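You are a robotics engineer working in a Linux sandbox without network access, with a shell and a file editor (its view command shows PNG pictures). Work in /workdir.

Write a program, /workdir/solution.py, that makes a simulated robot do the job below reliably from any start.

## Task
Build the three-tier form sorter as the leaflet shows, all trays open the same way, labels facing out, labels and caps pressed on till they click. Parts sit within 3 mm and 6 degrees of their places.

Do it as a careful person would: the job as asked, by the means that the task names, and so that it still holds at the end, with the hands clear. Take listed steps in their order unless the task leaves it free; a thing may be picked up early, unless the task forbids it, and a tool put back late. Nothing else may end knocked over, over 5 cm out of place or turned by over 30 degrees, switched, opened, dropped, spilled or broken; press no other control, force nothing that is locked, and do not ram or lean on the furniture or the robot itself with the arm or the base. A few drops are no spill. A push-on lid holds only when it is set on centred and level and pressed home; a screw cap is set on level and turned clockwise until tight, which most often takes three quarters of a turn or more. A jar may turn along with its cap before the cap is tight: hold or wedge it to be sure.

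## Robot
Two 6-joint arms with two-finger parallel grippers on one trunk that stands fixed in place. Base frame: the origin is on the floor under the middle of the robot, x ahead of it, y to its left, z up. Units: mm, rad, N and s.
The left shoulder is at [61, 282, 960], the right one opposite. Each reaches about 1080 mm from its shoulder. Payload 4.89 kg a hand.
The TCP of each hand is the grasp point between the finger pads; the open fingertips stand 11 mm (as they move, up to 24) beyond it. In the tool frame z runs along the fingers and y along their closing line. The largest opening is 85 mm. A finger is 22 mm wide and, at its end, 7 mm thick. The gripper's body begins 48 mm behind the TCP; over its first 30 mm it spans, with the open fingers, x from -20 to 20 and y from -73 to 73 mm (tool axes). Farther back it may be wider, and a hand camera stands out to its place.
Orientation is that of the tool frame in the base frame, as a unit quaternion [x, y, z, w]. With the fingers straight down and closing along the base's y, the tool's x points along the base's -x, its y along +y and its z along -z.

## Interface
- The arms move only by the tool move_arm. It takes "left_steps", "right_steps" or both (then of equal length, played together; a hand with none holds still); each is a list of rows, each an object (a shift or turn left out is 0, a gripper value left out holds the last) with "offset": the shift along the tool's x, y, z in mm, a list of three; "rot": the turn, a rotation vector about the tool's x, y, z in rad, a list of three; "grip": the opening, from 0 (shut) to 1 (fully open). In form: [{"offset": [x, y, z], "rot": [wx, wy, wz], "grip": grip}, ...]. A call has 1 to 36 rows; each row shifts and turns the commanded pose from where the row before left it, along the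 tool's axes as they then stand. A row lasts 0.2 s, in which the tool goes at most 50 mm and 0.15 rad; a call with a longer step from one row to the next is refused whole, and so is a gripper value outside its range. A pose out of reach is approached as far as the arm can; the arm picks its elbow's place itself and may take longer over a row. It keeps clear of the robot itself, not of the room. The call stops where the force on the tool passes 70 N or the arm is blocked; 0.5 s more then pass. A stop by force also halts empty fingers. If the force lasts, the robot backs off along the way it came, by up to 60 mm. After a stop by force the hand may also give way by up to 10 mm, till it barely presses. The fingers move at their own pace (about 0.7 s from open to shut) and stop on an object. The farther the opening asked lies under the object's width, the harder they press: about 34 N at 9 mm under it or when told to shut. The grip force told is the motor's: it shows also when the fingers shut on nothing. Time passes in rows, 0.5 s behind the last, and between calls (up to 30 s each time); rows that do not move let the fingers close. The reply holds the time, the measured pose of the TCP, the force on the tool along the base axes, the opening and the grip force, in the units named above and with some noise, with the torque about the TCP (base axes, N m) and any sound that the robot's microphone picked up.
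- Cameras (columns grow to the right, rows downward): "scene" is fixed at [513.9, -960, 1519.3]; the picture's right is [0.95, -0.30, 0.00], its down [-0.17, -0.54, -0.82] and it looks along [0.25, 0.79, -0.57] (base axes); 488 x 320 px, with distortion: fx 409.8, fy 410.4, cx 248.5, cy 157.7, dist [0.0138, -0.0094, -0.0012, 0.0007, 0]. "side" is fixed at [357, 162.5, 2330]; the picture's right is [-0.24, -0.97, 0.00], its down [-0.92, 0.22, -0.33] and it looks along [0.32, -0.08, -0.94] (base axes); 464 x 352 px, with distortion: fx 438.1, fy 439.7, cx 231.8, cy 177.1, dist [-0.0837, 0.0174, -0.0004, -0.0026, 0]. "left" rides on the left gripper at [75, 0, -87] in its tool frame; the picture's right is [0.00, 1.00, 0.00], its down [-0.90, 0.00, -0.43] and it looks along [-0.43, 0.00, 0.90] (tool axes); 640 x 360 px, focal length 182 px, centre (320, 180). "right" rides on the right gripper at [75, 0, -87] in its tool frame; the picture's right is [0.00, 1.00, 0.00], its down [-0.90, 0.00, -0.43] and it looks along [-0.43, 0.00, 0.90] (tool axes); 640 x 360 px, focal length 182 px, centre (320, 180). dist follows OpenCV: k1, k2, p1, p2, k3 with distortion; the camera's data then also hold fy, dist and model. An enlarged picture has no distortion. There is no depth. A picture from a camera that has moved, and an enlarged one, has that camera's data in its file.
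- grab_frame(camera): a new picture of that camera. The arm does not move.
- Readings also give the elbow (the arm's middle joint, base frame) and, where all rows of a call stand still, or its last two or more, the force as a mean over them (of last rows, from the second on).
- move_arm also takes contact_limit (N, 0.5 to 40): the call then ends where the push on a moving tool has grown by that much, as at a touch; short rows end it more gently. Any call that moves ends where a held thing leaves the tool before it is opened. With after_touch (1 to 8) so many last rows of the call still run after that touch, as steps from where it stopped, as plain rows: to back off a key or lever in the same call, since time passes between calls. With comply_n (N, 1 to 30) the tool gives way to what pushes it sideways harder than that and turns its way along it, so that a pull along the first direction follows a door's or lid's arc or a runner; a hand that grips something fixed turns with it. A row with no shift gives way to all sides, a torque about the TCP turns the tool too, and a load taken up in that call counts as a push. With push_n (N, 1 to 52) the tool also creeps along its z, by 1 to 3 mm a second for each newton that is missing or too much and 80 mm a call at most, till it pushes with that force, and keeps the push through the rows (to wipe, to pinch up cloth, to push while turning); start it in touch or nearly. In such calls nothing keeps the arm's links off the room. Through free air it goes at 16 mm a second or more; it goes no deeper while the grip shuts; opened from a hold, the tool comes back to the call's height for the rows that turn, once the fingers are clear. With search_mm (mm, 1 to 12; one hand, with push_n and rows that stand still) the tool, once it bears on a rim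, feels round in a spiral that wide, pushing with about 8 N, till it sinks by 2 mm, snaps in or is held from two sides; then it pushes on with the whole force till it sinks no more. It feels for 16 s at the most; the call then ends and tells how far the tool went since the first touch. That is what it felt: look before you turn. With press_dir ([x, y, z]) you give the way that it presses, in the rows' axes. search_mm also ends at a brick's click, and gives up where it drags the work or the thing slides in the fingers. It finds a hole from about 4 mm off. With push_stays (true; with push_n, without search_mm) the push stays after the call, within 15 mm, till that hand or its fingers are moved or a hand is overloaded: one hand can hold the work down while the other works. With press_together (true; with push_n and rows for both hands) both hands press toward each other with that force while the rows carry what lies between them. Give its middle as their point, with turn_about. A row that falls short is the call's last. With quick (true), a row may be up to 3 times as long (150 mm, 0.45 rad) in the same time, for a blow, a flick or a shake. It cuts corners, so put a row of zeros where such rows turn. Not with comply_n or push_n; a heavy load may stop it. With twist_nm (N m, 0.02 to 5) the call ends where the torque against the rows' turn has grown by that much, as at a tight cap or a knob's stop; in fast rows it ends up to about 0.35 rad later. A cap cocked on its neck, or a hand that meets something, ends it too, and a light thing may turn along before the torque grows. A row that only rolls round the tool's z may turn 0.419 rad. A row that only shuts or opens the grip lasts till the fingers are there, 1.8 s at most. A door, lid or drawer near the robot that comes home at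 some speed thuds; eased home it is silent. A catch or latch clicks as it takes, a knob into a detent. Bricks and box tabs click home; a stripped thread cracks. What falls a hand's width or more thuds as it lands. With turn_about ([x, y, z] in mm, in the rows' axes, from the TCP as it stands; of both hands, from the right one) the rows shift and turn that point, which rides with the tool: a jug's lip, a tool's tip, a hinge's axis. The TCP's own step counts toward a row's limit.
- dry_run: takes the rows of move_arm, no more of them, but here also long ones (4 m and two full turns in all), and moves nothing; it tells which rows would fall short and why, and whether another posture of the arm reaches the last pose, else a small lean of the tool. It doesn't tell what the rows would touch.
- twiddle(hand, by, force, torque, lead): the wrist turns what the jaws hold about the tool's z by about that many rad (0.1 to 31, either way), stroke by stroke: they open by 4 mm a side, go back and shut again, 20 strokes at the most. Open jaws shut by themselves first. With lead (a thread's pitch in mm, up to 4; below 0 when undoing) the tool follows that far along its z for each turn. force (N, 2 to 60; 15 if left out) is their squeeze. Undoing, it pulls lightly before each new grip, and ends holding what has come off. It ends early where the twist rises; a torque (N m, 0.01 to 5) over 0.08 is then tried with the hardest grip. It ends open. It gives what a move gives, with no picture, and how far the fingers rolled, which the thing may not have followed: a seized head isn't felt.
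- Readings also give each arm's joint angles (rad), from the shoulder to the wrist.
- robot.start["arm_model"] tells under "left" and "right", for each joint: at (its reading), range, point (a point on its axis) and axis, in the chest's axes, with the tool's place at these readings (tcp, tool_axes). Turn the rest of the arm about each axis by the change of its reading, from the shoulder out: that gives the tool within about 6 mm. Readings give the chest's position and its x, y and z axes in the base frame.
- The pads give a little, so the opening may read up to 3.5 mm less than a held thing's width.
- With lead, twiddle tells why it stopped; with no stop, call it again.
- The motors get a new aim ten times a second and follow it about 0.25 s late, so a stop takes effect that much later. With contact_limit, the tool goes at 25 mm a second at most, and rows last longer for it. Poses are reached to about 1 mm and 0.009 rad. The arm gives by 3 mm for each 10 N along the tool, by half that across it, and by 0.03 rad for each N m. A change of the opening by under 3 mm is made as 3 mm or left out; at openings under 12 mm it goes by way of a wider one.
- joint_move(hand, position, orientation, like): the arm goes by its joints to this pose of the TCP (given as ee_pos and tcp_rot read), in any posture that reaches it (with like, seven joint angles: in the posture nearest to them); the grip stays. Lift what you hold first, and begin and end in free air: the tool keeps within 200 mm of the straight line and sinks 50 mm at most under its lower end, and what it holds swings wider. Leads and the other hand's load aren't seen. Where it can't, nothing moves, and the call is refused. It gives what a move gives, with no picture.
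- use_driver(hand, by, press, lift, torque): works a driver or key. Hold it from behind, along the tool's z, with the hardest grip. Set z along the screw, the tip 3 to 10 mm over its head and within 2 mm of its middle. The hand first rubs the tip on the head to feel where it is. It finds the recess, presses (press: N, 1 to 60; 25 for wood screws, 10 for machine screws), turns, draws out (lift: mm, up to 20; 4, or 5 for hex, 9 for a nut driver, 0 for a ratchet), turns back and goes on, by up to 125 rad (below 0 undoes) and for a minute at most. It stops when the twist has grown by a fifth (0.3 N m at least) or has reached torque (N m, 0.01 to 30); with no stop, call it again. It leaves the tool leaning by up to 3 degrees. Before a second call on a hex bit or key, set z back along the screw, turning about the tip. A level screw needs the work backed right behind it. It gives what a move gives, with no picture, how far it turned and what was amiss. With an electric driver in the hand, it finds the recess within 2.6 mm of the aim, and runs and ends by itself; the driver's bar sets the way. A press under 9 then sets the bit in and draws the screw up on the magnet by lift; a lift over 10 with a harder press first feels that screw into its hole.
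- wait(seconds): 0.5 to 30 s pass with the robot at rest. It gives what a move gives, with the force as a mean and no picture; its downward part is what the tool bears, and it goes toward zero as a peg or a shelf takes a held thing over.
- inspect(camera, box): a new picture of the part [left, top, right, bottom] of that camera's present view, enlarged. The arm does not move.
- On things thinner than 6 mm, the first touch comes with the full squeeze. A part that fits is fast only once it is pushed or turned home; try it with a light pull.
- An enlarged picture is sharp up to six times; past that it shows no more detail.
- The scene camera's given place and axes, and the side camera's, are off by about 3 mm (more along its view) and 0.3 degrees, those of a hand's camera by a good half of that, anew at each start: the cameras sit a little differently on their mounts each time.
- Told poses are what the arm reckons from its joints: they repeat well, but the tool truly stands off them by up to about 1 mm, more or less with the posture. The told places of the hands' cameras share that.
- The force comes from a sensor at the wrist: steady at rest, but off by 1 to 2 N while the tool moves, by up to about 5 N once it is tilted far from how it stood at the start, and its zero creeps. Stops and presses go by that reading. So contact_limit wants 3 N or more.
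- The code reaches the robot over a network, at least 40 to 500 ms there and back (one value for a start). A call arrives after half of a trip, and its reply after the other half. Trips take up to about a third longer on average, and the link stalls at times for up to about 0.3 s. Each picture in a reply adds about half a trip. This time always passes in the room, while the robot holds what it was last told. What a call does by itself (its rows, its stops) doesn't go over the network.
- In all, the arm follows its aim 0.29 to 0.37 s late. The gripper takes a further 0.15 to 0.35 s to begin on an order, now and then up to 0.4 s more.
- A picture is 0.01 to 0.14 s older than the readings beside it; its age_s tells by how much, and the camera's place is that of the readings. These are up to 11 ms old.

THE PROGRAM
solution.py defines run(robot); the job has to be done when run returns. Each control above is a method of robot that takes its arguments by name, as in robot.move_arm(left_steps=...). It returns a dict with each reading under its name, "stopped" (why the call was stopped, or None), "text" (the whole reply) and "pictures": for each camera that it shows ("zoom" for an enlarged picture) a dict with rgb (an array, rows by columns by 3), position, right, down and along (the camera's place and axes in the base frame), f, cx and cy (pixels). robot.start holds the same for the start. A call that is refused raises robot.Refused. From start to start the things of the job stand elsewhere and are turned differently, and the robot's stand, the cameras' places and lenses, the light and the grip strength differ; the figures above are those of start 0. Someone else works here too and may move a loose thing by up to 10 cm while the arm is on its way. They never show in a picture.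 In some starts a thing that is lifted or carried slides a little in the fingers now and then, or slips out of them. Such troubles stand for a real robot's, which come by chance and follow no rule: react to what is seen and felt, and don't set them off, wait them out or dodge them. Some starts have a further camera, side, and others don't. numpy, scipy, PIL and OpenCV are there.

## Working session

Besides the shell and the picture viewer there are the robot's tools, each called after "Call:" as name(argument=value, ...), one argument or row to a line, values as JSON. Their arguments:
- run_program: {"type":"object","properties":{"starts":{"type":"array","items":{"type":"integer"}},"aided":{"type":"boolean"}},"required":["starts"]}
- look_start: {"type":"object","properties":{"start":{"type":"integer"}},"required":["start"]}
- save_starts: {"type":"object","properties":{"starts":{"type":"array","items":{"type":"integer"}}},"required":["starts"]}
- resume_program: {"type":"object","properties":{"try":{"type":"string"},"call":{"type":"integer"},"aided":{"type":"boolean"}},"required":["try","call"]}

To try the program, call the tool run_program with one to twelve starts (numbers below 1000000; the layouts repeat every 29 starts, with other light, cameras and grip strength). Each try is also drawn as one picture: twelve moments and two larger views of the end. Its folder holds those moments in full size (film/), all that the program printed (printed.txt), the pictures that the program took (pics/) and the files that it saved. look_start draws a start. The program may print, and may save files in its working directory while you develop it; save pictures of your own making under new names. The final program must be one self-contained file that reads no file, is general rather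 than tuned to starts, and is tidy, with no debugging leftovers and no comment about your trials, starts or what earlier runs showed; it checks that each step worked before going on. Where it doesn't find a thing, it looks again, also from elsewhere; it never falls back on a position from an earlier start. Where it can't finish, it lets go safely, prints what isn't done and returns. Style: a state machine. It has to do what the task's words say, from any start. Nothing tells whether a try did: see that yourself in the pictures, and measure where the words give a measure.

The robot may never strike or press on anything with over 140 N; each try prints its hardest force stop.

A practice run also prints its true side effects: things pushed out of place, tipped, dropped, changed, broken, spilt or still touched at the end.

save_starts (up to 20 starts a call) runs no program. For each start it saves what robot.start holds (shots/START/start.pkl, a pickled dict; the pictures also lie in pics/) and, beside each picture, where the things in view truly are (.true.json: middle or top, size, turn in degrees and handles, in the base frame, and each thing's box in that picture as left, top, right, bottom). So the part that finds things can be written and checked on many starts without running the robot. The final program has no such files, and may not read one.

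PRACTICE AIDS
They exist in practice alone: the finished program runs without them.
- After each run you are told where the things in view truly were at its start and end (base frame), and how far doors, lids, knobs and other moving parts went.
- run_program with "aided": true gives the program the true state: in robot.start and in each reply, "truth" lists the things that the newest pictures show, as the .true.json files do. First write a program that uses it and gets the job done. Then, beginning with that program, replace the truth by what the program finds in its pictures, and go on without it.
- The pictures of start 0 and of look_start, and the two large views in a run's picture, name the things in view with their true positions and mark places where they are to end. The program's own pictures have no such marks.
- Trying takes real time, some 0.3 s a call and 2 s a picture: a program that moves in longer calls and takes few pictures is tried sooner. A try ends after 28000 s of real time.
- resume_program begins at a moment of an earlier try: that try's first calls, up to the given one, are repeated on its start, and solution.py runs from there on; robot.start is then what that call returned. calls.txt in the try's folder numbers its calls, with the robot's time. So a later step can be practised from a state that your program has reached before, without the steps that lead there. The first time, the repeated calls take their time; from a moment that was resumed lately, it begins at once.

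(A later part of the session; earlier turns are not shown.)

View /workdir/tmp/a.png

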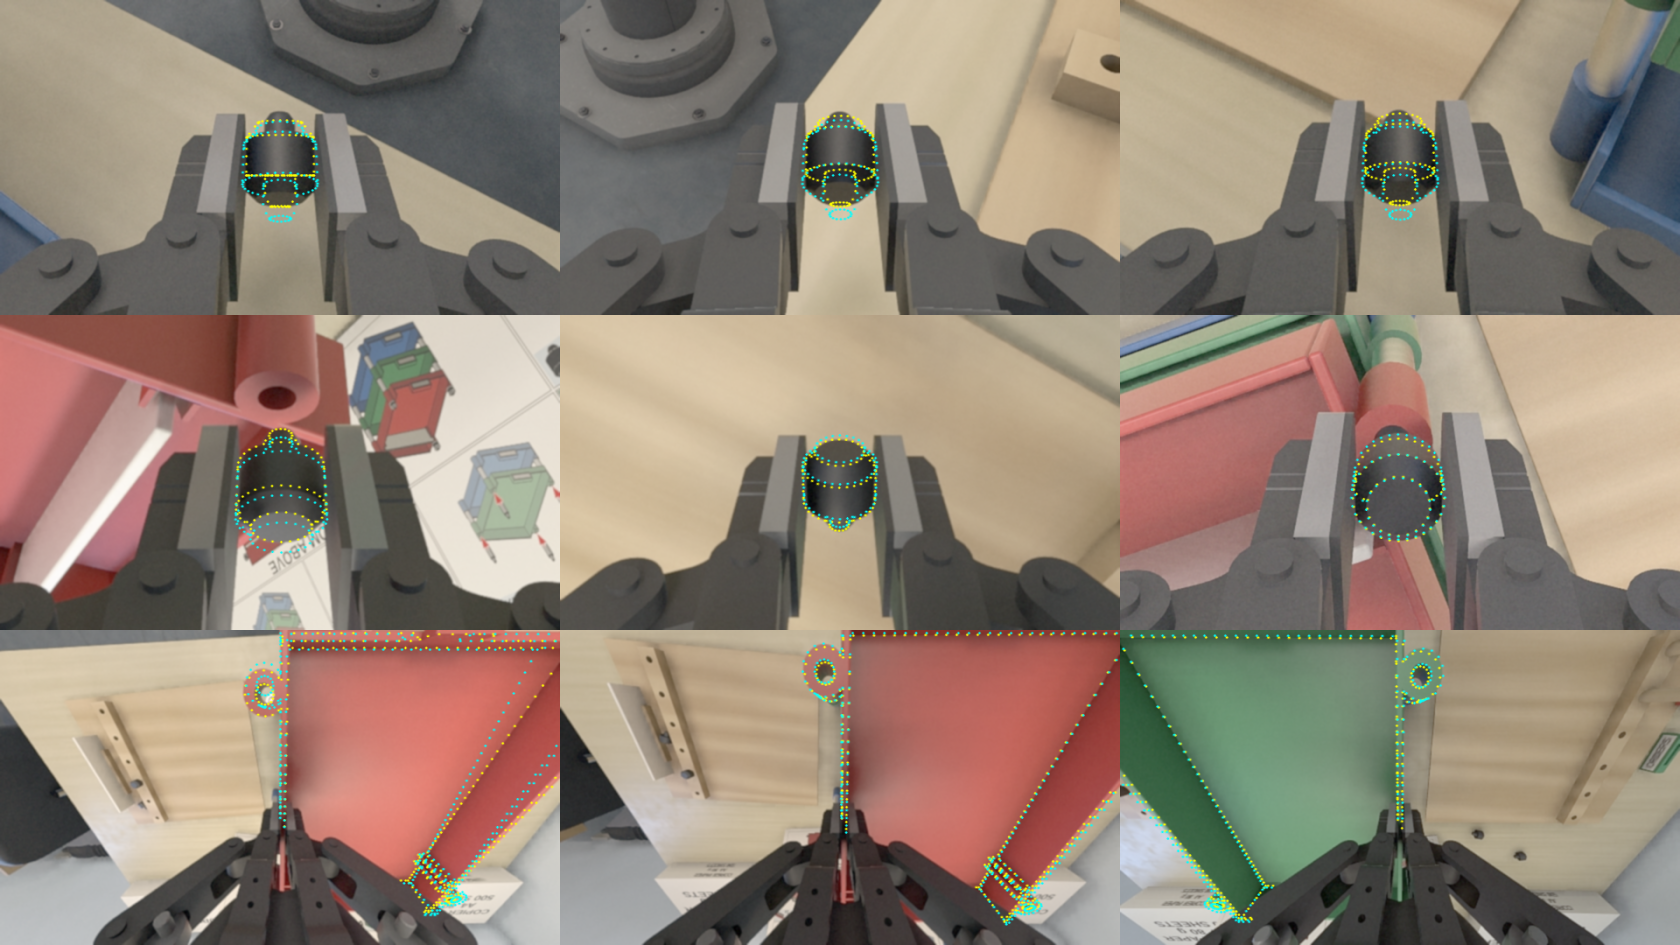

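```bash
cd /workdir && ls && wc -l dev/* && cat mk.sh && cat dev/z_dev.py
```

```text
dev
mk.sh
old
pics
runs
shots
solution.py
start0
tmp
   171 dev/a_math.py
   115 dev/b_shape.py
    41 dev/base0.py
   238 dev/c_view.py
   102 dev/d_parts.py
    28 dev/e1.py
    25 dev/e2.py
     6 dev/e3.py
    28 dev/e4.py
    36 dev/e5.py
    29 dev/e6.py
    34 dev/e7.py
    21 dev/e8.py
    97 dev/e_kinds.py
   399 dev/f_find.py
   165 dev/g_arm.py
   119 dev/h_bench.py
   317 dev/i_plan.py
   346 dev/j_eyes.py
   368 dev/k_work.py
    71 dev/x_rig.py
    84 dev/z_dev.py
  2840 total
#!/bin/bash
# mk.sh [checkpoint|-] [experiment file]
cd /workdir; cat dev/[a-w]_*.py dev/z_dev.py > solution.py
R="None"; [ -n "$1" ] && [ "$1" != "-" ] && R="'/workdir/$1'"
echo "RESUME = $R" >> solution.py
[ -n "$2" ] && cat $2 >> solution.py
python3 -m pyflakes solution.py 2>/dev/null; python3 -c "import ast;ast.parse(open('solution.py').read())" && wc -l solution.py


# ---- development only
import pickle, os, json, time
np.set_printoptions(precision=2, suppress=True, linewidth=200)
DEV = dict(calls=0, kept=0, clock=0.0)
def _fmt(x):
    if isinstance(x, np.ndarray):
        if x.shape == (4, 4): return f"<{x[0,3]:.1f} {x[1,3]:.1f} {x[2,3]:.1f} x{x[:3,0].round(2)} z{x[:3,2].round(2)}>"
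        return str(x.round(3 if np.abs(x).max() < .2 else 1).tolist()).replace(',', '')
    if isinstance(x, (float, np.floating)): return f"{x:.2f}"
    return str(x)
def note(*a):
    open('log.txt', 'a').write(f"{DEV['calls']:4d} " + ' '.join(map(_fmt, a)) + '\n')
def _slim(v):
    return dict(jpg=cv2.imencode('.png', np.clip(np.exp(v.tone) - 14, 0, 255).round().astype(np.uint8))[1] if not hasattr(v, 'raw') else cv2.imencode('.png', v.raw)[1], f=v.f, cx=v.cx + .5, cy=v.cy + .5, camera=v.camera, blockers=[_body(b) for b in v.blockers])
def _body(b): return (dict(b[0].__dict__), b[1])
def keep(tag, **kw):
    kw['views'] = [_slim(v) for v in kw['views']]; kw['bodies'] = [_body(b) for b in kw['bodies']]
    pickle.dump(kw, open(f"k{DEV['calls']:04d}_{tag}.pkl", 'wb'))
_vi = View.__init__
def _vinit(s, picture, *a):
    s.raw = np.ascontiguousarray(np.asarray(picture['rgb'])[..., :3]).round().clip(0, 255).astype(np.uint8); _vi(s, picture, *a)
View.__init__ = _vinit
class Counted:
    def __init__(s, r): s._r = r; s.start = r.start; s.Refused = r.Refused
    def __getattr__(s, n):
        f = getattr(s._r, n)
        def g(**kw):
            DEV['calls'] += 1
            r = f(**kw); DEV['clock'] = r.get('clock', DEV['clock']); DEV['last'] = r
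            extra = {k: v for k, v in r.items() if v and k not in ('text', 'pictures', 'truth', 'clock') and not k.startswith(('left', 'right', 'chest', 'stopped in', 'stops so'))}
            if 'changed by as much' in str(extra.get('stopped')): del extra['stopped']
            if extra and n == 'move_arm': note('   reply', extra)
            return r
        return g
def _dump(o, b):
    if isinstance(o, Part): return ('P', b.bench.parts.index(o))
    if isinstance(o, Arm): return ('A', b.arms.index(o))
    if isinstance(o, Step): return ('S', o.name)
    if isinstance(o, Shape): return ('H', dict(o.__dict__))
    if isinstance(o, Move): return ('M', [_dump(x, b) for x in o])
    if type(o) is list: return ('L', [_dump(x, b) for x in o])
    if type(o) is tuple: return ('T', [_dump(x, b) for x in o])
    return ('V', o)
def _load(t, b):
    k, o = t
    if k == 'H': s = Shape.__new__(Shape); s.__dict__.update(o); return s
    if k in 'LTM': o = [_load(x, b) for x in o]
    return dict(P=lambda: b.bench.parts[o], A=lambda: b.arms[o], S=lambda: next(s for s in b.bench.steps if s.name == o), M=lambda: Move(*o), T=lambda: tuple(o)).get(k, lambda: o)()
SKIP = ('bench', 'arms', 'planner', 'eyes', 'robot', 'kinematics', 'kind', 'shape', 'steps', 'parts')
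def _objs(b): return [b, b.bench, b.eyes, *b.arms, *b.bench.parts]
def checkpoint(b, state):
    note('==', state.__name__, f"t={DEV['clock']:.0f} cpu={time.process_time():.0f}")
    pickle.dump(dict(state=state.__name__, start={k: v for k, v in b.arms[0].robot.start.items() if k != 'pictures'} | {'pictures': {k: dict(p, rgb=np.zeros(p['rgb'].shape[:2] + (0,))) for k, p in b.arms[0].robot.start['pictures'].items()}},
                     objs=[{k: _dump(v, b) for k, v in o.__dict__.items() if k not in SKIP} for o in _objs(b)]), open(f"c{DEV['calls']:04d}.pkl", 'wb'))
    if DEV.get('until') and DEV['until'](b, state): raise SystemExit
def restore(robot, path):
    c = pickle.load(open(path, 'rb')); robot.start = c['start']; b = Builder(robot)
    for o, d in zip(_objs(b), c['objs']): o.__dict__.update({k: _load(v, b) for k, v in d.items()})
    return b, getattr(b, c['state'])
def inject(b, chances, seed=0):
    """Test hook: the program's own hand lets go in mid-carry."""
    rng = np.random.default_rng(seed + int(abs(b.arms[0].pose[0, 3]) * 10)); travel = Arm.travel; left = dict(chances)
    def t(s, legs, opening=None):
        k = s.load.name.split()[-1] if s.load is not None else None
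        rows = s._rows(legs, True)
        if k in left and len(rows) > 7 and left[k][1] > 0 and rng.random() < left[k][0]:
            left[k] = (left[k][0], left[k][1] - 1); n = rng.integers(0, len(rows)); rows[n]['grip'] = min((s.opening + (30 if k == 'tray' else 14)) / 85, 1)
            s._run(rows[:n + 3]); s.robot.wait(seconds=1); note('INJECTED', s.load.name, s.load.pose[:3, 3])
            if k == 'tray': part, s.load = s.load, None; s.rise(50); s.load, s.hold = part, inverse(part.pose) @ s.pose
            raise Setback('injected drop')
        return travel(s, legs, opening)
    Arm.travel = t
def run(robot):
    robot = Counted(robot)
    if RESUME:
        DEV['calls'] = int(RESUME[-8:-4]); b, state = restore(robot, RESUME)
    else:
        b = Builder(robot); state = b.survey
    try:
        if 'experiment' in globals(): state = experiment(b, state)
        b.run(state)
    except SystemExit: pass
```

```bash
cd /workdir && cat dev/a_math.py dev/b_shape.py dev/c_view.py
```

```text
"""Builds the three-tier form sorter that the leaflet shows. Units: mm, rad, N."""
import collections
import functools
import itertools
import math

import cv2
import numpy as np
from scipy import ndimage
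from scipy.spatial.transform import Rotation

X, Y, Z = np.eye(3)
HANDS = ("left", "right")
DOWN = np.diag([-1.0, 1.0, -1.0])


class Setback(Exception):
    """A step did not work out; it may be tried again after a new look."""


# ------------------------------------------------------------------ frames

def unit(v):
    v = np.asarray(v, float)
    return v / (np.linalg.norm(v, axis=-1, keepdims=True) + 1e-12)


def turn(rotvec):
    return Rotation.from_rotvec(np.array(rotvec, float)).as_matrix()


def rotvec(R):
    return Rotation.from_matrix(np.array(R)).as_rotvec()


def wrap(angle):
    return (angle + np.pi) % (2 * np.pi) - np.pi


def frame(p=(0, 0, 0), R=None):
    T = np.eye(4)
    T[:3, 3] = p
    if R is not None:
        T[:3, :3] = R
    return T


def flat_frame(x, y, z, yaw):
    return frame((x, y, z), turn(Z * yaw))


def inverse(T):
    return frame(-T[:3, :3].T @ T[:3, 3], T[:3, :3].T)


def apply(T, points):
    return np.asarray(points, float) @ T[:3, :3].T + T[:3, 3]


def placed(poses, points):
    """Points (m, 3) as each of the poses (n, 4, 4) carries them."""
    return points @ np.swapaxes(poses[:, :3, :3], 1, 2) + poses[:, None, :3, 3]


def shifted(T, by):
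    """The frame moved along the base axes."""
    return frame(T[:3, 3] + by, T[:3, :3])


def yaw_of(T):
    return math.atan2(T[1, 0], T[0, 0])


def angle_between(a, b):
    return math.acos(float(np.clip(unit(a) @ unit(b), -1, 1)))


def axes_from(z, y):
    """Axes with this z, and y as near to the given one as may be."""
    z = unit(z)
    x = unit(np.cross(y, z))
    return np.column_stack([x, np.cross(z, x), z])


def swing(a, b):
    """The least turn that takes direction a to direction b."""
    axis = np.cross(a, b)
    if np.linalg.norm(axis) < 1e-9:
        axis = np.cross(a, X if abs(unit(a)[0]) < 0.9 else Y)
    return turn(unit(axis) * angle_between(a, b))


def gap_between(A, B):
    """Distance and angle between two frames."""
    return (float(np.linalg.norm(A[:3, 3] - B[:3, 3])),
            float(np.linalg.norm(rotvec(A[:3, :3].T @ B[:3, :3]))))


def blend(A, B, share):
    return frame(A[:3, 3] + share * (B[:3, 3] - A[:3, 3]),
                 A[:3, :3] @ turn(share * rotvec(A[:3, :3].T @ B[:3, :3])))


# -------------------------------------------------------------- kinematics

class Kinematics:
    """One arm, in the posture with the elbow up and the wrist ahead of the forearm."""

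    def __init__(self, start, hand):
        model = start["arm_model"][hand]
        used = [0, 1, 3, 4, 5, 6]
        point = np.array(model["point"], float)[used] + start["chest position"]
        axis = np.array(model["axis"], float)[used]
        tcp = np.array(model["tcp"], float) + start["chest position"]
        self.range = np.array(model["range"], float)[used]
        self.base = point[0]
        self.side = 1.0 if self.base[1] > 0 else -1.0
        across = unit(axis[1])
        self.lateral = (point - self.base) @ across
        plane = point - self.lateral[:, None] * across
        self.upper = np.linalg.norm(plane[2] - plane[1])
        self.fore = np.linalg.norm(plane[3] - plane[2])
        self.wrist = abs((point[5] - point[4]) @ unit(axis[4]))
        self.hand = -(point[4] - tcp) @ np.array(model["tool_axes"][2], float)

    def _plane(self, heading):
        c, s, o = np.cos(heading), np.sin(heading), np.zeros_like(heading)
        return np.stack([c, s, o], -1), np.stack([-s, c, o], -1)

    def solve(self, poses):
        """Joint angles for tool poses (n, 4, 4), and how much room is left to the limits."""
        poses = np.asarray(poses).reshape(-1, 4, 4)
        x, z = poses[:, :3, 0], poses[:, :3, 2]
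        centre = poses[:, :3, 3] - self.hand * z - self.base
        radius = np.maximum(np.hypot(centre[:, 0], centre[:, 1]), 1.0)
        heading = (np.arctan2(centre[:, 1], centre[:, 0])
                   - np.arcsin(np.clip(self.lateral[4] / radius, -1, 1)))
        u, n = self._plane(heading)
        e = unit(np.cross(z, n))
        w = centre - self.wrist * e
        out, up = (w * u).sum(1), w[:, 2]
        span = np.hypot(out, up)
        elbow = np.arccos(np.clip((span ** 2 - self.upper ** 2 - self.fore ** 2)
                                  / (2 * self.upper * self.fore), -1, 1))
        lift = np.arctan2(out, up) - np.arctan2(self.fore * np.sin(elbow),
                                                self.upper + self.fore * np.cos(elbow))
        pitch = lift + elbow + np.arctan2(e[:, 2], (e * u).sum(1))
        sway = np.arccos(np.clip(-self.side * (z * n).sum(1), -1, 1))
        roll = self.side * np.arctan2((np.cross(z, e) * x).sum(1), -(e * x).sum(1))
        q = np.stack([-self.side * heading, lift, elbow, pitch, sway, roll], 1)
        room = np.minimum(q - self.range[:, 0], self.range[:, 1] - q).min(1)
        return q, np.min([room, elbow - 0.12, np.sin(sway) - 0.3, 2.58 - sway], 0)

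    def links(self, q):
        """Tool poses and the points along the arm for joint angles (n, 6)."""
        q = np.asarray(q, float).reshape(-1, 6)
        u, n = self._plane(-self.side * q[:, 0])

        def ray(angle):
            return np.sin(angle)[:, None] * u + np.cos(angle)[:, None] * Z

        elbow = self.base + self.upper * ray(q[:, 1])
        end = elbow + self.fore * ray(q[:, 1] + q[:, 2])
        e = ray(q[:, 1] + q[:, 2] - q[:, 3] + np.pi / 2)
        bend = end + self.lateral[4] * n
        centre = bend + self.wrist * e
        z = np.sin(q[:, 4:5]) * np.cross(n, e) - self.side * np.cos(q[:, 4:5]) * n
        x = -np.cos(q[:, 5:6]) * e + self.side * np.sin(q[:, 5:6]) * np.cross(z, e)
        poses = np.tile(np.eye(4), (len(q), 1, 1))
        poses[:, :3] = np.stack([x, np.cross(z, x), z, centre + self.hand * z], -1)
        return poses, dict(n=n, e=e, z=z, elbow=elbow, end=end, bend=bend, centre=centre)


# ------------------------------------------------------------------ shapes

class Shape:
    """A body of boxes (three ranges each) and upright rods (x, y, z0, z1, r0, r1).

    Rings (x, y, z, r) and closed paths are further lines that show on it.
    """

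    def __init__(self, boxes=(), rods=(), rings=(), paths=(), pitch=4.0):
        boxes = np.sort(np.array(boxes, float).reshape(-1, 3, 2), axis=2)
        self.low, self.high = boxes[..., 0], boxes[..., 1]
        self.rods = np.array(rods, float).reshape(-1, 6)
        self.radii = self.rods[:, 4:].max(1)
        self.pitch = pitch
        lines = [np.zeros((0, 2, 3))]
        lines += [self._box_lines(low, high) for low, high in zip(self.low, self.high)]
        lines += [self._ring(x, y, z, r) for x, y, z0, z1, r0, r1 in self.rods
                  for z, r in ((z0, r0), (z1, r1))]
        creases = np.concatenate(lines)
        self.lines = np.concatenate(
            [creases[self._is_crease(creases)]] + [self._ring(*ring) for ring in rings]
            + [self._line(a, b) for path in paths for a, b in zip(path, np.roll(path, 1, 0))])
        self.points = self.lines[:, 0]
        self.pieces = [np.array(list(itertools.product(*ranges))) for ranges in boxes]
        self.pieces += [np.vstack([self._ring(x, y, z0, r0)[::2, 0], self._ring(x, y, z1, r1)[::2, 0]])
                        for x, y, z0, z1, r0, r1 in self.rods]
        extent = np.vstack([self.points, self.low, self.high])
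        self.least, self.most = extent.min(0), extent.max(0)
        self.middle = (self.least + self.most) / 2
        self.size = float(np.linalg.norm(self.most - self.middle))
        self.round = len(boxes) == 0

    def _line(self, a, b):
        a, b = np.array(a, float), np.array(b, float)
        count = max(1, round(np.linalg.norm(b - a) / self.pitch))
        points = a + (np.arange(count)[:, None] + 0.5) / count * (b - a)
        return np.stack([points, np.tile(unit(b - a), (count, 1))], 1)

    def _ring(self, x, y, z, r):
        angle = np.linspace(0, 2 * np.pi, max(16, round(7 * r / self.pitch)), endpoint=False)
        c, s, o = np.cos(angle), np.sin(angle), np.zeros_like(angle)
        return np.stack([np.stack([x + r * c, y + r * s, z + o], 1), np.stack([-s, c, o], 1)], 1)

    def _box_lines(self, low, high):
        corners = np.array(list(itertools.product((0, 1), repeat=3)))
        return np.concatenate([self._line(np.where(a, high, low), np.where(b, high, low))
                               for a, b in itertools.combinations(corners, 2)
                               if np.abs(a - b).sum() == 1])

    def _is_crease(self, lines):
        points, along = lines[:, 0], lines[:, 1]
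        u = np.where(np.abs(along[:, 2:]) > 0.9, X, Z)
        v = np.cross(along, u)
        filled = sum(self.distance(points + 0.4 * (a * u + b * v)) < 0
                     for a in (-1, 1) for b in (-1, 1))
        return filled % 2 == 1

    def distance(self, points):
        """How far the points lie outside the body."""
        nearest = np.full(points.shape[:-1], np.inf)
        for low, high in zip(self.low, self.high):
            out = np.maximum(low - points, points - high)
            far = np.maximum(out, 0)
            nearest = np.minimum(nearest, np.sqrt(np.einsum("...i,...i", far, far))
                                 + np.minimum(out.max(-1), 0))
        for (x, y, z0, z1), r in zip(self.rods[:, :4], self.radii):
            a = np.hypot(points[..., 0] - x, points[..., 1] - y) - r
            b = np.maximum(z0 - points[..., 2], points[..., 2] - z1)
            nearest = np.minimum(nearest, np.hypot(np.maximum(a, 0), np.maximum(b, 0))
                                 + np.minimum(np.maximum(a, b), 0))
        return nearest

    def hides(self, points, eye, slack=0.3):
        """Whether the body, made smaller by the slack, stands between the eye and each point."""
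        way = (eye - points)[:, None] + 1e-7
        p = points[:, None]
        a, b = (self.low + slack - p) / way, (self.high - slack - p) / way
        enter, leave = np.minimum(a, b).max(2), np.maximum(a, b).min(2)
        hidden = (np.maximum(enter, 0) < np.minimum(leave, 1)).any(1)
        off = p[..., :2] - self.rods[:, :2]
        run = (way[..., :2] ** 2).sum(2)
        mid = -(off * way[..., :2]).sum(2) / run
        radii = self.rods[:, 4:].min(1) - slack
        half = np.sqrt(np.maximum(mid ** 2 - ((off ** 2).sum(2) - radii ** 2) / run, 0))
        a = (self.rods[:, 2] + slack - p[..., 2]) / way[..., 2]
        b = (self.rods[:, 3] - slack - p[..., 2]) / way[..., 2]
        enter = np.maximum(np.minimum(a, b), mid - half)
        leave = np.minimum(np.maximum(a, b), mid + half)
        return hidden | (np.maximum(enter, 0) < np.minimum(leave, 1)).any(1)

    def outline(self, eye):
        """The points and directions of the lines that the eye sees."""
        lines = [self.lines]
        for x, y, z0, z1, r0, r1 in self.rods:
            span = math.hypot(eye[0] - x, eye[1] - y)
            if span > 1.5 * r0:
                for side in (-1, 1):
                    angle = math.atan2(eye[1] - y, eye[0] - x) + side * math.acos(r0 / span)
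                    c, s = math.cos(angle), math.sin(angle)
                    lines.append(self._line((x + r0 * c, y + r0 * s, z0),
                                            (x + r1 * c, y + r1 * s, z1)))
        lines = np.concatenate(lines)
        return lines[~self.hides(lines[:, 0], eye)]

    def sketches(self, poses, eye):
        """A few points and directions of its lines, hidden or not, for each of the poses."""
        lines = [(*line, 0.0) for line in self.lines[::1 + len(self.lines) // (14 if self.round else 50)]]
        for x, y, z0, z1, r0, r1 in self.rods if self.round else ():
            lines += [(*line, side * (r0 + r1) / 2) for side in (-1, 1)
                      for line in self._line((x, y, z0), (x, y, z1))[::2]]
        points, along, radii = (np.array(column) for column in zip(*lines))
        points, along = placed(poses, points), along @ np.swapaxes(poses[:, :3, :3], 1, 2)
        return points + radii[:, None] * unit(np.cross(along, points - eye)), along


# ---------------------------------------------------------------- pictures

def told_camera(picture):
    axes = np.column_stack([picture["right"], picture["down"], picture["along"]])
    u, _, vt = np.linalg.svd(axes)
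    return frame(picture["position"], u @ vt)


def in_sight(points, eye, bodies):
    """Which points (n, 3) have none of the bodies (shape, pose) between them and the eye."""
    free = np.ones(len(points), bool)
    way = points - eye
    length = np.einsum("ij,ij->i", way, way) + 1e-9
    for shape, pose in bodies:
        middle = apply(pose, shape.middle) - eye
        miss = middle - way * np.clip(way @ middle / length, 0, 1)[:, None]
        near = free & (np.einsum("ij,ij->i", miss, miss) < shape.size ** 2)
        if near.any():
            back = inverse(pose)
            free[near] = ~shape.hides(apply(back, points[near]), apply(back, eye), 0.05)
    return free


class View:
    """A picture, the camera that took it, and the bodies (shape, pose) that may block it."""

    def __init__(self, picture, camera, blockers=()):
        rgb = np.asarray(picture["rgb"])[..., :3].astype(np.float32)
        self.height, self.width = rgb.shape[:2]
        self.f, self.cx, self.cy = picture["f"], picture["cx"] - 0.5, picture["cy"] - 0.5
        self.move(camera)
        self.blockers = list(blockers)
        self.tone = np.log(cv2.GaussianBlur(rgb, (0, 0), 0.8) + 14.0)
        self.light, self.warmth = self._wood()
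        self.masks = {}

    def move(self, camera):
        self.camera, self.eye = camera, camera[:3, 3]

    def _wood(self):
        """The brightness and the warmth (red over blue) of the bare wood."""
        r, g, b = self.tone[::4, ::4].reshape(-1, 3).T
        wood = (r - b > 0.18) & (r - g > -0.12) & (r - g < 0.35) & (g - b > 0.12) & (g > 4.0)
        if wood.mean() < 0.01:
            return float(np.percentile(g, 75)), 0.45
        return float(np.median(g[wood])), float(np.median((r - b)[wood]))

    def mask(self, colour):
        """The pixels that have a colour, as ones among zeros."""
        if colour not in self.masks:
            r, g, b = cv2.split(self.tone)
            plain = (r - b < 0.45 * self.warmth) & (b - r < 0.38) & (np.abs(2 * g - r - b) < 0.24)
            brightest = np.maximum(np.maximum(r, g), b)
            self.masks[colour] = {
                "red": lambda: (r - g > 0.4) & (r - g > 1.6 * (g - b)),
                "green": lambda: (g - r > 0.17) & (g - b > 0.08),
                "blue": lambda: (b - r > 0.25) & (b - g > 0.08),
                "black": lambda: plain & (g < self.light - 0.3) | (brightest < self.light - 0.95),
                "pale": lambda: plain & (g >= self.light - 0.3),
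                "wood": lambda: ((r - b > 0.6 * self.warmth) & (r - g < 0.4) & (g - r < 0.15)
                                 & (g > self.light - 0.8)),
            }[colour]().astype(np.uint8)
        return self.masks[colour]

    def shows(self, colour, points):
        """Whether the picture has the colour where these points lie."""
        uv = self.project(points)
        return (self.read(self.mask(colour), uv) > 0) & self.inside(uv)

    def project(self, points):
        v = (np.asarray(points, float) - self.eye) @ self.camera[:3, :3]
        depth = np.maximum(v[..., 2], 1e-3)
        return np.stack([self.cx + self.f * v[..., 0] / depth,
                         self.cy + self.f * v[..., 1] / depth], -1)

    def rays(self, uv):
        uv = np.asarray(uv, float)
        v = np.stack([(uv[..., 0] - self.cx) / self.f, (uv[..., 1] - self.cy) / self.f,
                      np.ones(uv.shape[:-1])], -1)
        return unit(v @ self.camera[:3, :3].T)

    def on_level(self, uv, z):
        d = self.rays(uv)
        return self.eye + d * ((z - self.eye[2]) / np.minimum(d[..., 2:], -1e-3))

    def scale(self, point):
        """Pixels to the millimetre at this point."""
        return self.f / max((np.asarray(point) - self.eye) @ self.camera[:3, 2], 30.0)

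    def inside(self, uv, border=3):
        return ((uv[..., 0] >= border) & (uv[..., 0] < self.width - border)
                & (uv[..., 1] >= border) & (uv[..., 1] < self.height - border))

    def sees(self, points, blockers=()):
        """Which points (n, 3) lie in the picture with nothing known in front of them."""
        seen = self.inside(self.project(points))
        seen[seen] = in_sight(points[seen], self.eye, [*self.blockers, *blockers])
        return seen

    def read(self, image, uv):
        """The image's values at any array of pixel places."""
        flat = np.clip(uv.reshape(-1, 2), -9999, 9999).astype(np.float32)
        count = len(flat)
        flat = np.pad(flat, ((0, -count % 256 + 256), (0, 0))).reshape(-1, 256, 2)
        out = cv2.remap(image, flat, None, cv2.INTER_LINEAR, borderMode=cv2.BORDER_REPLICATE)
        return out.reshape(-1, *image.shape[2:])[:count].reshape(*uv.shape[:-1], *image.shape[2:])

    def steps(self, uv, normal, count, spacing):
        """How strongly the colour changes across each point, from -count to count steps."""
        along = spacing * np.arange(-count - 1, count + 2)
        tangent = normal[:, None, ::-1] * (1, -1)
        line = uv[:, None] + along[:, None] * normal[:, None]
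        profile = sum(self.read(self.tone, line + k * tangent) for k in (-2, -1, 0, 1, 2)) / 5
        change = (profile[:, 2:] - profile[:, :-2]) / 2
        light = change.mean(2, keepdims=True)
        return np.sqrt(light[..., 0] ** 2 + 2.5 * ((change - light) ** 2).sum(2))

    def blobs(self, colour, level, width, least, most, known=()):
        """Middles of the patches of a colour that are as wide and as large (mm, mm2) as asked.

        What lies within the outline of a known set of points is left out.
        """
        mask = self.mask(colour).copy()
        for points in known:
            points = points[(points - self.eye) @ self.camera[:3, 2] > 20]
            if len(points) > 2:
                hull = cv2.convexHull(np.clip(self.project(points), -9999, 9999).astype(np.int32))
                cv2.fillConvexPoly(mask, hull, 0)
                cv2.polylines(mask, [hull], True, 0, 1 + int(4 * self.scale(points.mean(0))))
        scale = self.scale(self.on_level((self.width / 2, self.height / 3), level))
        disc = cv2.getStructuringElement(cv2.MORPH_ELLIPSE, (1 + 2 * int(0.4 * width * scale),) * 2)
        _, _, stats, middles = cv2.connectedComponentsWithStats(cv2.morphologyEx(mask, cv2.MORPH_OPEN, disc))
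        found = []
        for pixels, uv in zip(stats[1:, cv2.CC_STAT_AREA], middles[1:]):
            point = self.on_level(uv, level)
            area = pixels * (self.rays(uv) @ self.camera[:3, 2]) / self.scale(point) ** 2
            if least < area < most and self.sees(point[None])[0]:
                found.append(uv)
        return found


# ------------------------------------------------- fitting shapes to edges

Fit = collections.namedtuple("Fit", "pose share count")
EDGE = 0.022
CHANCE = np.random.default_rng(1).uniform(-1, 1, (1500, 6))


def nudged(pose, step, axes, about):
    """The pose shifted by step[:3] and turned by step[3:] round a point, in the given axes."""
    R = turn(axes @ step[3:])
    return frame(about + axes @ step[:3] + R @ (pose[:3, 3] - about), R @ pose[:3, :3])


def edge_table(shape, pose, views, blockers, about, reach, count):
    """For each line point that is seen: how a change of pose moves it, and the edges near it."""
    rates, strengths = [np.zeros((0, 6))], [np.zeros((0, 2 * count + 1))]
    for view in views:
        lines = shape.outline(apply(inverse(pose), view.eye))
        points, along = apply(pose, lines[:, 0]), lines[:, 1] @ pose[:3, :3].T
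        seen = view.sees(points, blockers)
        seen &= np.linalg.norm(np.cross(along, unit(points - view.eye)), axis=1) > 0.2
        if not seen.any():
            continue
        points, uv = points[seen], view.project(points[seen])
        normal = unit(view.project(points + 0.1 * along[seen]) - uv)[:, ::-1] * (1, -1)
        spacing = max(1.0, reach * view.scale(points.mean(0)) / count)
        rate = np.stack([((view.project(points + 0.1 * e) - uv) * normal).sum(1)
                         for e in (X, Y, Z)], 1) / (0.1 * spacing)
        rates.append(np.hstack([rate, np.cross(points - about, rate)]))
        strengths.append(view.steps(uv, normal, count, spacing))
    return np.concatenate(rates), np.concatenate(strengths)


def nearest_edges(strength):
    """Offset and clearness of the likeliest edge in each row of the table."""
    count = strength.shape[1] // 2 - 1
    mid = strength[:, 1:-1]
    peak = (mid >= strength[:, :-2]) & (mid > strength[:, 2:])
    clear = peak * mid ** 2 / (mid ** 2 + EDGE ** 2)
    offsets = np.arange(-count, count + 1)
    best = (clear * np.exp(-0.5 * (offsets / count) ** 2)).argmax(1)
    row = np.arange(len(best))
    a, b, c = (strength[row, best + k] for k in range(3))
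    fine = np.clip(0.5 * (a - c) / np.minimum(a - 2 * b + c, -1e-9), -0.5, 0.5)
    return offsets[best] + fine, clear[row, best]


def best_step(rate, strength, spread):
    """The change of pose within the spread that lays the most lines on edges."""
    count = strength.shape[1] // 2
    thin = slice(None, None, 1 + len(rate) // 500)
    clear = strength[thin] ** 2 / (strength[thin] ** 2 + 4 * EDGE ** 2)
    row, best = np.arange(len(clear)), np.zeros(6)
    for width in (1.0, 0.35, 0.12):
        steps = np.vstack([best, best + width * spread * CHANCE])
        column = np.clip(np.rint(steps @ rate[thin].T) + count, 0, 2 * count).astype(int)
        worth = clear[row, column].mean(1) - 0.004 * ((steps / spread) ** 2).sum(1)
        best = steps[worth.argmax()]
    return best


def fit(shape, pose, views, spread, blockers=(), axes=np.eye(3), about=None):
    """Moves a shape onto the edges in the views.

    The spread tells how far the pose may be off: three shifts and three turns in the given axes.
    The result tells which share of the visible line points, of how many, lies on an edge.
    """
    spread = np.maximum(np.array(spread, float), 1e-6)
    about = apply(pose, shape.middle) if about is None else about
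    basis = np.kron(np.eye(2), axes)
    reach = spread[:3].max() + min(shape.size, 100) * spread[3:].max()
    total = np.zeros(6)

    def table(reach, count):
        rate, strength = edge_table(shape, nudged(pose, total, axes, about), views, blockers,
                                    about + axes @ total[:3], reach, count)
        return rate @ basis, strength

    for share in (1.0, 0.3):
        rate, strength = table(1.3 * share * reach, 16)
        if len(rate) < 8:
            return Fit(pose, 0.0, 0)
        total += best_step(rate, strength, share * spread)
    for count in (5, 4, 3, 3):
        rate, strength = table(0.0, count)
        offset, clear = nearest_edges(strength)
        step = np.zeros(6)
        for _ in range(4):
            weight = clear / (1 + (offset - rate @ step) ** 2 / (0.25 * count) ** 2)
            weight /= 1 + len(rate) / 60
            step = np.linalg.solve((rate.T * weight) @ rate + np.diag(1 / spread ** 2),
                                   (rate.T * weight) @ offset - total / spread ** 2)
        total += step
    on_edge = clear * (np.abs(offset - rate @ step) < 1.2)
    return Fit(nudged(pose, total, axes, about), on_edge.sum() / max(len(rate), 1), len(rate))
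```

```bash
cd /workdir && cat dev/d_parts.py dev/e_kinds.py
```

```text
# ------------------------------------------------------ the parts of the kit

TRAY_HEIGHT, TIER = 36.0, 76.0
HOLES = [(90.0, 91.0), (90.0, -91.0), (-90.0, 91.0), (-90.0, -91.0)]
GUIDE_X = 70.0
RAIL_RISERS, RAIL_CAPS = (-115.0, -69.0, -23.0, 115.0), (23.0, 69.0)
BOARD_TOP, RAIL_TOP, HOLDER_Y = 8.0, 24.0, 50.0


def tray_shape(guides):
    """Origin under the middle of the floor, x toward the back wall."""
    boxes = [[(-117, 117), (-83, 83), (0, 3)], [(114, 117), (-80, 80), (3, 36)],
             [(-117, -114), (-80, 80), (3, 16)], [(-117, -114), (-15, 15), (16, 26)]]
    for side in (-1, 1):
        boxes.append([(-117, 117), (80 * side, 83 * side), (3, 36)])
        for way in (-1, 1) if guides else ():
            boxes.append([(GUIDE_X + 4.5 * way, GUIDE_X + 6.5 * way), (72 * side, 80 * side), (3, 36)])
    return Shape(boxes, rods=[(x, y, 0, 36, 9.5, 9.5) for x, y in HOLES],
                 rings=[(x, y, 36, 4.25) for x, y in HOLES], pitch=6)


def rack_shape(side):
    """A packing board with its rail; origin on the table under the middle of the rail."""
    boxes = [[(-140, 140), (-255 * side, 75 * side), (0, BOARD_TOP)],
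             [(-130, 130), (-12, 12), (BOARD_TOP, RAIL_TOP)]]
    for way in (-1, 1) if side < 0 else ():
        boxes.append([(-50, 50), (2.6 * way - HOLDER_Y, 8.5 * way - HOLDER_Y), (BOARD_TOP, 20)])
    return Shape(boxes, pitch=8)


PLAIN_TRAY, TOP_TRAY = tray_shape(False), tray_shape(True)
RISER_SHAPE = Shape(rods=[(0, 0, -20, 20, 7, 7), (0, 0, -29, 29, 4, 4), (0, 0, 29, 34, 4, 2),
                          (0, 0, -34, -29, 2, 4)], rings=[(0, 0, 34, 2), (0, 0, -34, 2)], pitch=2)
CAP_SHAPE = Shape(rods=[(0, 0, -7, 3, 9, 9), (0, 0, 3, 7, 9, 6), (0, 0, -12.5, -7, 4, 4),
                        (0, 0, -15, -12.5, 2.5, 4)],
                  rings=[(0, 0, 3, 9), (0, 0, 7, 6), (0, 0, -15, 2.5)], pitch=2)
LABEL_SHAPE = Shape([[(-5.75, 5.75), (-28.75, 28.75), (-9.75, 9.75)]], pitch=2.5)
DIVIDER_SHAPE = Shape([[(-2, 2), (-78.5, 78.5), (-20, 20)]], pitch=4)


# ---------------------------------------------------------------- the hand

CAMERA_BALL = (81, 0, -107, 24)


def finger_tip(opening):
    """How far the fingertips stand beyond the TCP."""
    return math.sqrt(57.5 ** 2 - (opening / 2 - 5.6) ** 2) - 33.0


def finger_lines(opening):
    """The outline of the two finger plates as the hand's own camera sees it."""
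    tip, paths = finger_tip(opening), []
    for side in (-1, 1):
        y, back = side * opening / 2, side * (opening / 2 + 6.5)
        paths += [[(-11, y, tip - 24), (-11, y, tip - 8)], [(-4, y, tip), (4, y, tip)],
                  [(10.15, y + side, tip - 2.2), (10.15, back - side, tip - 2.2)],
                  [(11, back, tip - 15), (11, back, tip - 7)],
                  [(11, y + 2.5 * side, tip - 37.5), (11, back - 0.5 * side, tip - 37.5)]]
    return Shape(paths=paths, pitch=1.0)


@functools.lru_cache(maxsize=None)
def hand_shape(opening):
    """What the hand hides from a camera."""
    tip, half = finger_tip(opening), opening / 2
    boxes = [[(-21, 21), (-43, 43), (-100, -47)]]
    for side in (-1, 1):
        for x, y0, y1, z0, z1 in ((11.3, half + 0.3, half + 7.3, tip - 38, tip + 0.3),
                                  (8, half + 7, half + 15, tip - 45, tip - 5),
                                  (20, half - 1, half + 36, tip - 60, tip - 38),
                                  (20, half * 0.6 - 1, half + 36, -95, tip - 48)):
            boxes.append([(-x, x), (side * y0, side * y1), (z0, z1)])
    return Shape(boxes, rods=[(0, 0, -290, -100, 42, 42)], pitch=100)


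@functools.lru_cache(maxsize=None)
def hand_balls(opening):
    """Balls (x, y, z, r) in the tool frame that fill the gripper, its camera and the last joint."""
    tip, half = finger_tip(opening), opening / 2
    balls = [(0, 0, z, 43) for z in range(-130, -281, -30)]
    balls += [CAMERA_BALL, (58, 0, -121, 17), (-40, 0, -100, 22), (-40, 0, -122, 22)]
    for side in (-1, 1):
        balls += [(x, side * (half + y), tip - 0.5, 0.5)
                  for x in (-10.5, -5, 0, 5, 10.5) for y in (0.5, 6.5)]
        balls += [(x, side * (half + 3.5), tip - z, 3.5)
                  for x in (-7.5, 0, 7.5) for z in (4, 10, 16, 23, 31)]
        balls += [(x, side * (half + 9.5), tip - z, 4.5) for x in (-3.5, 3.5) for z in (12, 20, 29)]
        balls += [(0, side * (half + 14), tip - 38, 10), (0, side * 8, -66, 20), (0, side * 22, -85, 22)]
        for x in (-7, 7):
            balls += [(x, side * (half + 8), tip - 49, 13), (x, side * (half + 21), tip - 52, 13),
                      (x, side * (half / 2 + 29), tip / 2 - 64, 15)]
    return np.array(balls, float)


@functools.lru_cache(maxsize=None)
def grip_balls(width, spare):
    """The hand as it stands open round a thing, with its fingertips as they shut on it."""
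    shut = hand_balls(width)
    return np.vstack([hand_balls(min(width + spare, 85)), shut[shut[:, 3] < 1]])


# ------------------------------------------- how each kind may be held and laid

def pinches(shape, middle, closing, ahead, angles, reaches, slides):
    """Tool poses in a part's frame, with the width held and a cost for a poor hold.

    The fingers close along one axis through the middle and point along `ahead`, turned about
    that axis by the angles. Their tips pass the middle by a reach and stand aside by a slide.
    """
    middle, closing = np.array(middle, float), unit(closing)
    run = np.arange(0, 43, 0.1)
    half = run[np.argmax(shape.distance(middle + run[:, None] * closing) > -1e-6)]
    pad = np.array([(x, 0, -z) for x in range(-10, 11, 2) for z in range(1, 36, 2)], float)
    pad[:, 2] += finger_tip(2 * half)
    balls = hand_balls(round(2 * half + 6))
    found = []
    for angle, reach, slide in itertools.product(angles, reaches, slides):
        R = axes_from(turn(closing * math.radians(angle)) @ ahead, closing)
        pose = frame(middle + R @ (slide, 0, reach - finger_tip(2 * half)), R)
        touched = pad[shape.distance(apply(pose, pad + (half - 0.25) * Y)) < 0]
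        free = (shape.distance(apply(pose, balls[:, :3])) - balls[:, 3]).min()
        if len(touched) >= 6 and free > 1.5:
            spread = np.linalg.norm(touched - touched.mean(0), axis=1).mean()
            x, _, z = touched.mean(0)
            cost = 3.5 / spread + 3 / min(11 - abs(x), finger_tip(2 * half) - z) + 0.01 * abs(slide)
            found += [(pose, 2 * half, cost), (pose @ frame(R=turn(Z * np.pi)), 2 * half, cost)]
    return found


class Kind:
    """What like parts share: the shape, the turns that leave it as it was, holds and rests."""

    def __init__(self, shape, turns, holds, rests, entry):
        self.shape, self.entry = shape, entry
        self.turns = np.array([frame(R=R) for R in turns])
        self.holds, self.widths, self.costs = (np.array(column) for column in zip(*holds))
        turned = shape.distance(shape.points @ rests[0].T * (-1, -1, 1) @ rests[0])
        self.period = np.pi if turned.max() < 0.5 else 2 * np.pi
        self.rests = [frame(Z * -(shape.points @ R[2]).min(), R) for R in rests]


def make_kinds():
    """The kinds of parts; `entry` is how far above its seat a part first meets its mate."""
    spins = [turn(Z * angle) for angle in np.radians(np.arange(0, 360, 20))]
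    flips = [np.eye(3), turn(X * np.pi), turn(Y * np.pi), turn(Z * np.pi)]
    circle, side = np.arange(0, 360, 11.25), turn(Y * np.pi / 2)
    kinds = {}
    for name, shape in (("tray", PLAIN_TRAY), ("top tray", TOP_TRAY)):
        holds = [hold for y in (-81.5, 81.5) for hold in pinches(
            shape, (0, y, 20), Y, -Z, range(-40, 41, 10), (5, 9), (-16, 0, 16))]
        kinds[name] = Kind(shape, flips[:1], holds, flips[:1], 14)
    holds = [hold for z in (0, 9) for hold in pinches(
        RISER_SHAPE, (0, 0, z), Y, -Z, (0, 15, 30, 40, 45, 50, 60, 75, 90), (0, 4, 9, 14), (-5, -3.5, 0, 3.5, 5))]
    holds += pinches(RISER_SHAPE, (0, 0, 0), Z, X, (0,), (2.5, 4.5), (-6, 0, 6))
    kinds["riser"] = Kind(RISER_SHAPE, spins + [R @ flips[1] for R in spins], holds, [side], 14)
    holds = pinches(CAP_SHAPE, (0, 0, -1), Y, -Z, circle[:17], (1.5, 4, 6.5), (-7, -3.5, 0, 3.5, 7))
    holds += pinches(CAP_SHAPE, (0, 0, -4), Z, X, (0,), (4, 7), (-4, 0, 4))
    kinds["cap"] = Kind(CAP_SHAPE, spins, holds, [side], 8)
    holds = pinches(LABEL_SHAPE, (0, 0, 0), Y, -Z, circle, (-2.2, 0.5, 3.2, 7), (-8, -3, 0, 3, 8))
    for y in (-14, 0, 14):
        holds += pinches(LABEL_SHAPE, (0, y, 0), X, -Z, circle, (1, 6), (0,))
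        holds += pinches(LABEL_SHAPE, (0, y, 0), Z, X, circle, (-1, 3), (-8, 0, 8))
    kinds["label"] = Kind(LABEL_SHAPE, flips[:1], holds, [flips[0], side, side.T], 10)
    holds = [hold for y in (0, 25, 50) for hold in pinches(
        DIVIDER_SHAPE, (0, y, 10), X, -Z, range(-50, 51, 10), (8, 14), (0,))]
    for y in (30, 55):
        holds += pinches(DIVIDER_SHAPE, (0, y, 0), Z, X, range(-45, 46, 15), (0.6, 4, 9), (0,))
    kinds["divider"] = Kind(DIVIDER_SHAPE, flips, holds, [flips[0], side], 33)
    return kinds


class Part:
    """One thing of the kit.

    Its pose is None till it is sighted, and rough till it is sure. A doubtful part has been looked
    at, but it is not clear which way round it lies. A stray one has left the place where it was
    packed. Its homes are the poses in which a hole or a slot would hold it, and its seat is set
    once it is built in.
    """

    def __init__(self, name, kind, colour):
        self.name, self.kind, self.colour = name, kind, colour
        self.shape = kind.shape
        self.pose = self.seat = None
        self.sure = self.doubtful = self.stray = self.laid_out = self.clicked = False
        self.last_seen, self.homes = None, {}

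    def lose(self):
        self.pose, self.sure = None, False

    def offsets(self, goal):
        """How each of its points stands off its place at the goal, were it turned the nearest way."""
        poses = goal @ self.kind.turns
        nearest = poses[np.einsum("nij,ij->n", poses[:, :3, :3], self.pose[:3, :3]).argmax()]
        points = self.shape.points * (Z if self.shape.round else 1)
        return apply(self.pose, points) - apply(nearest, points)
```

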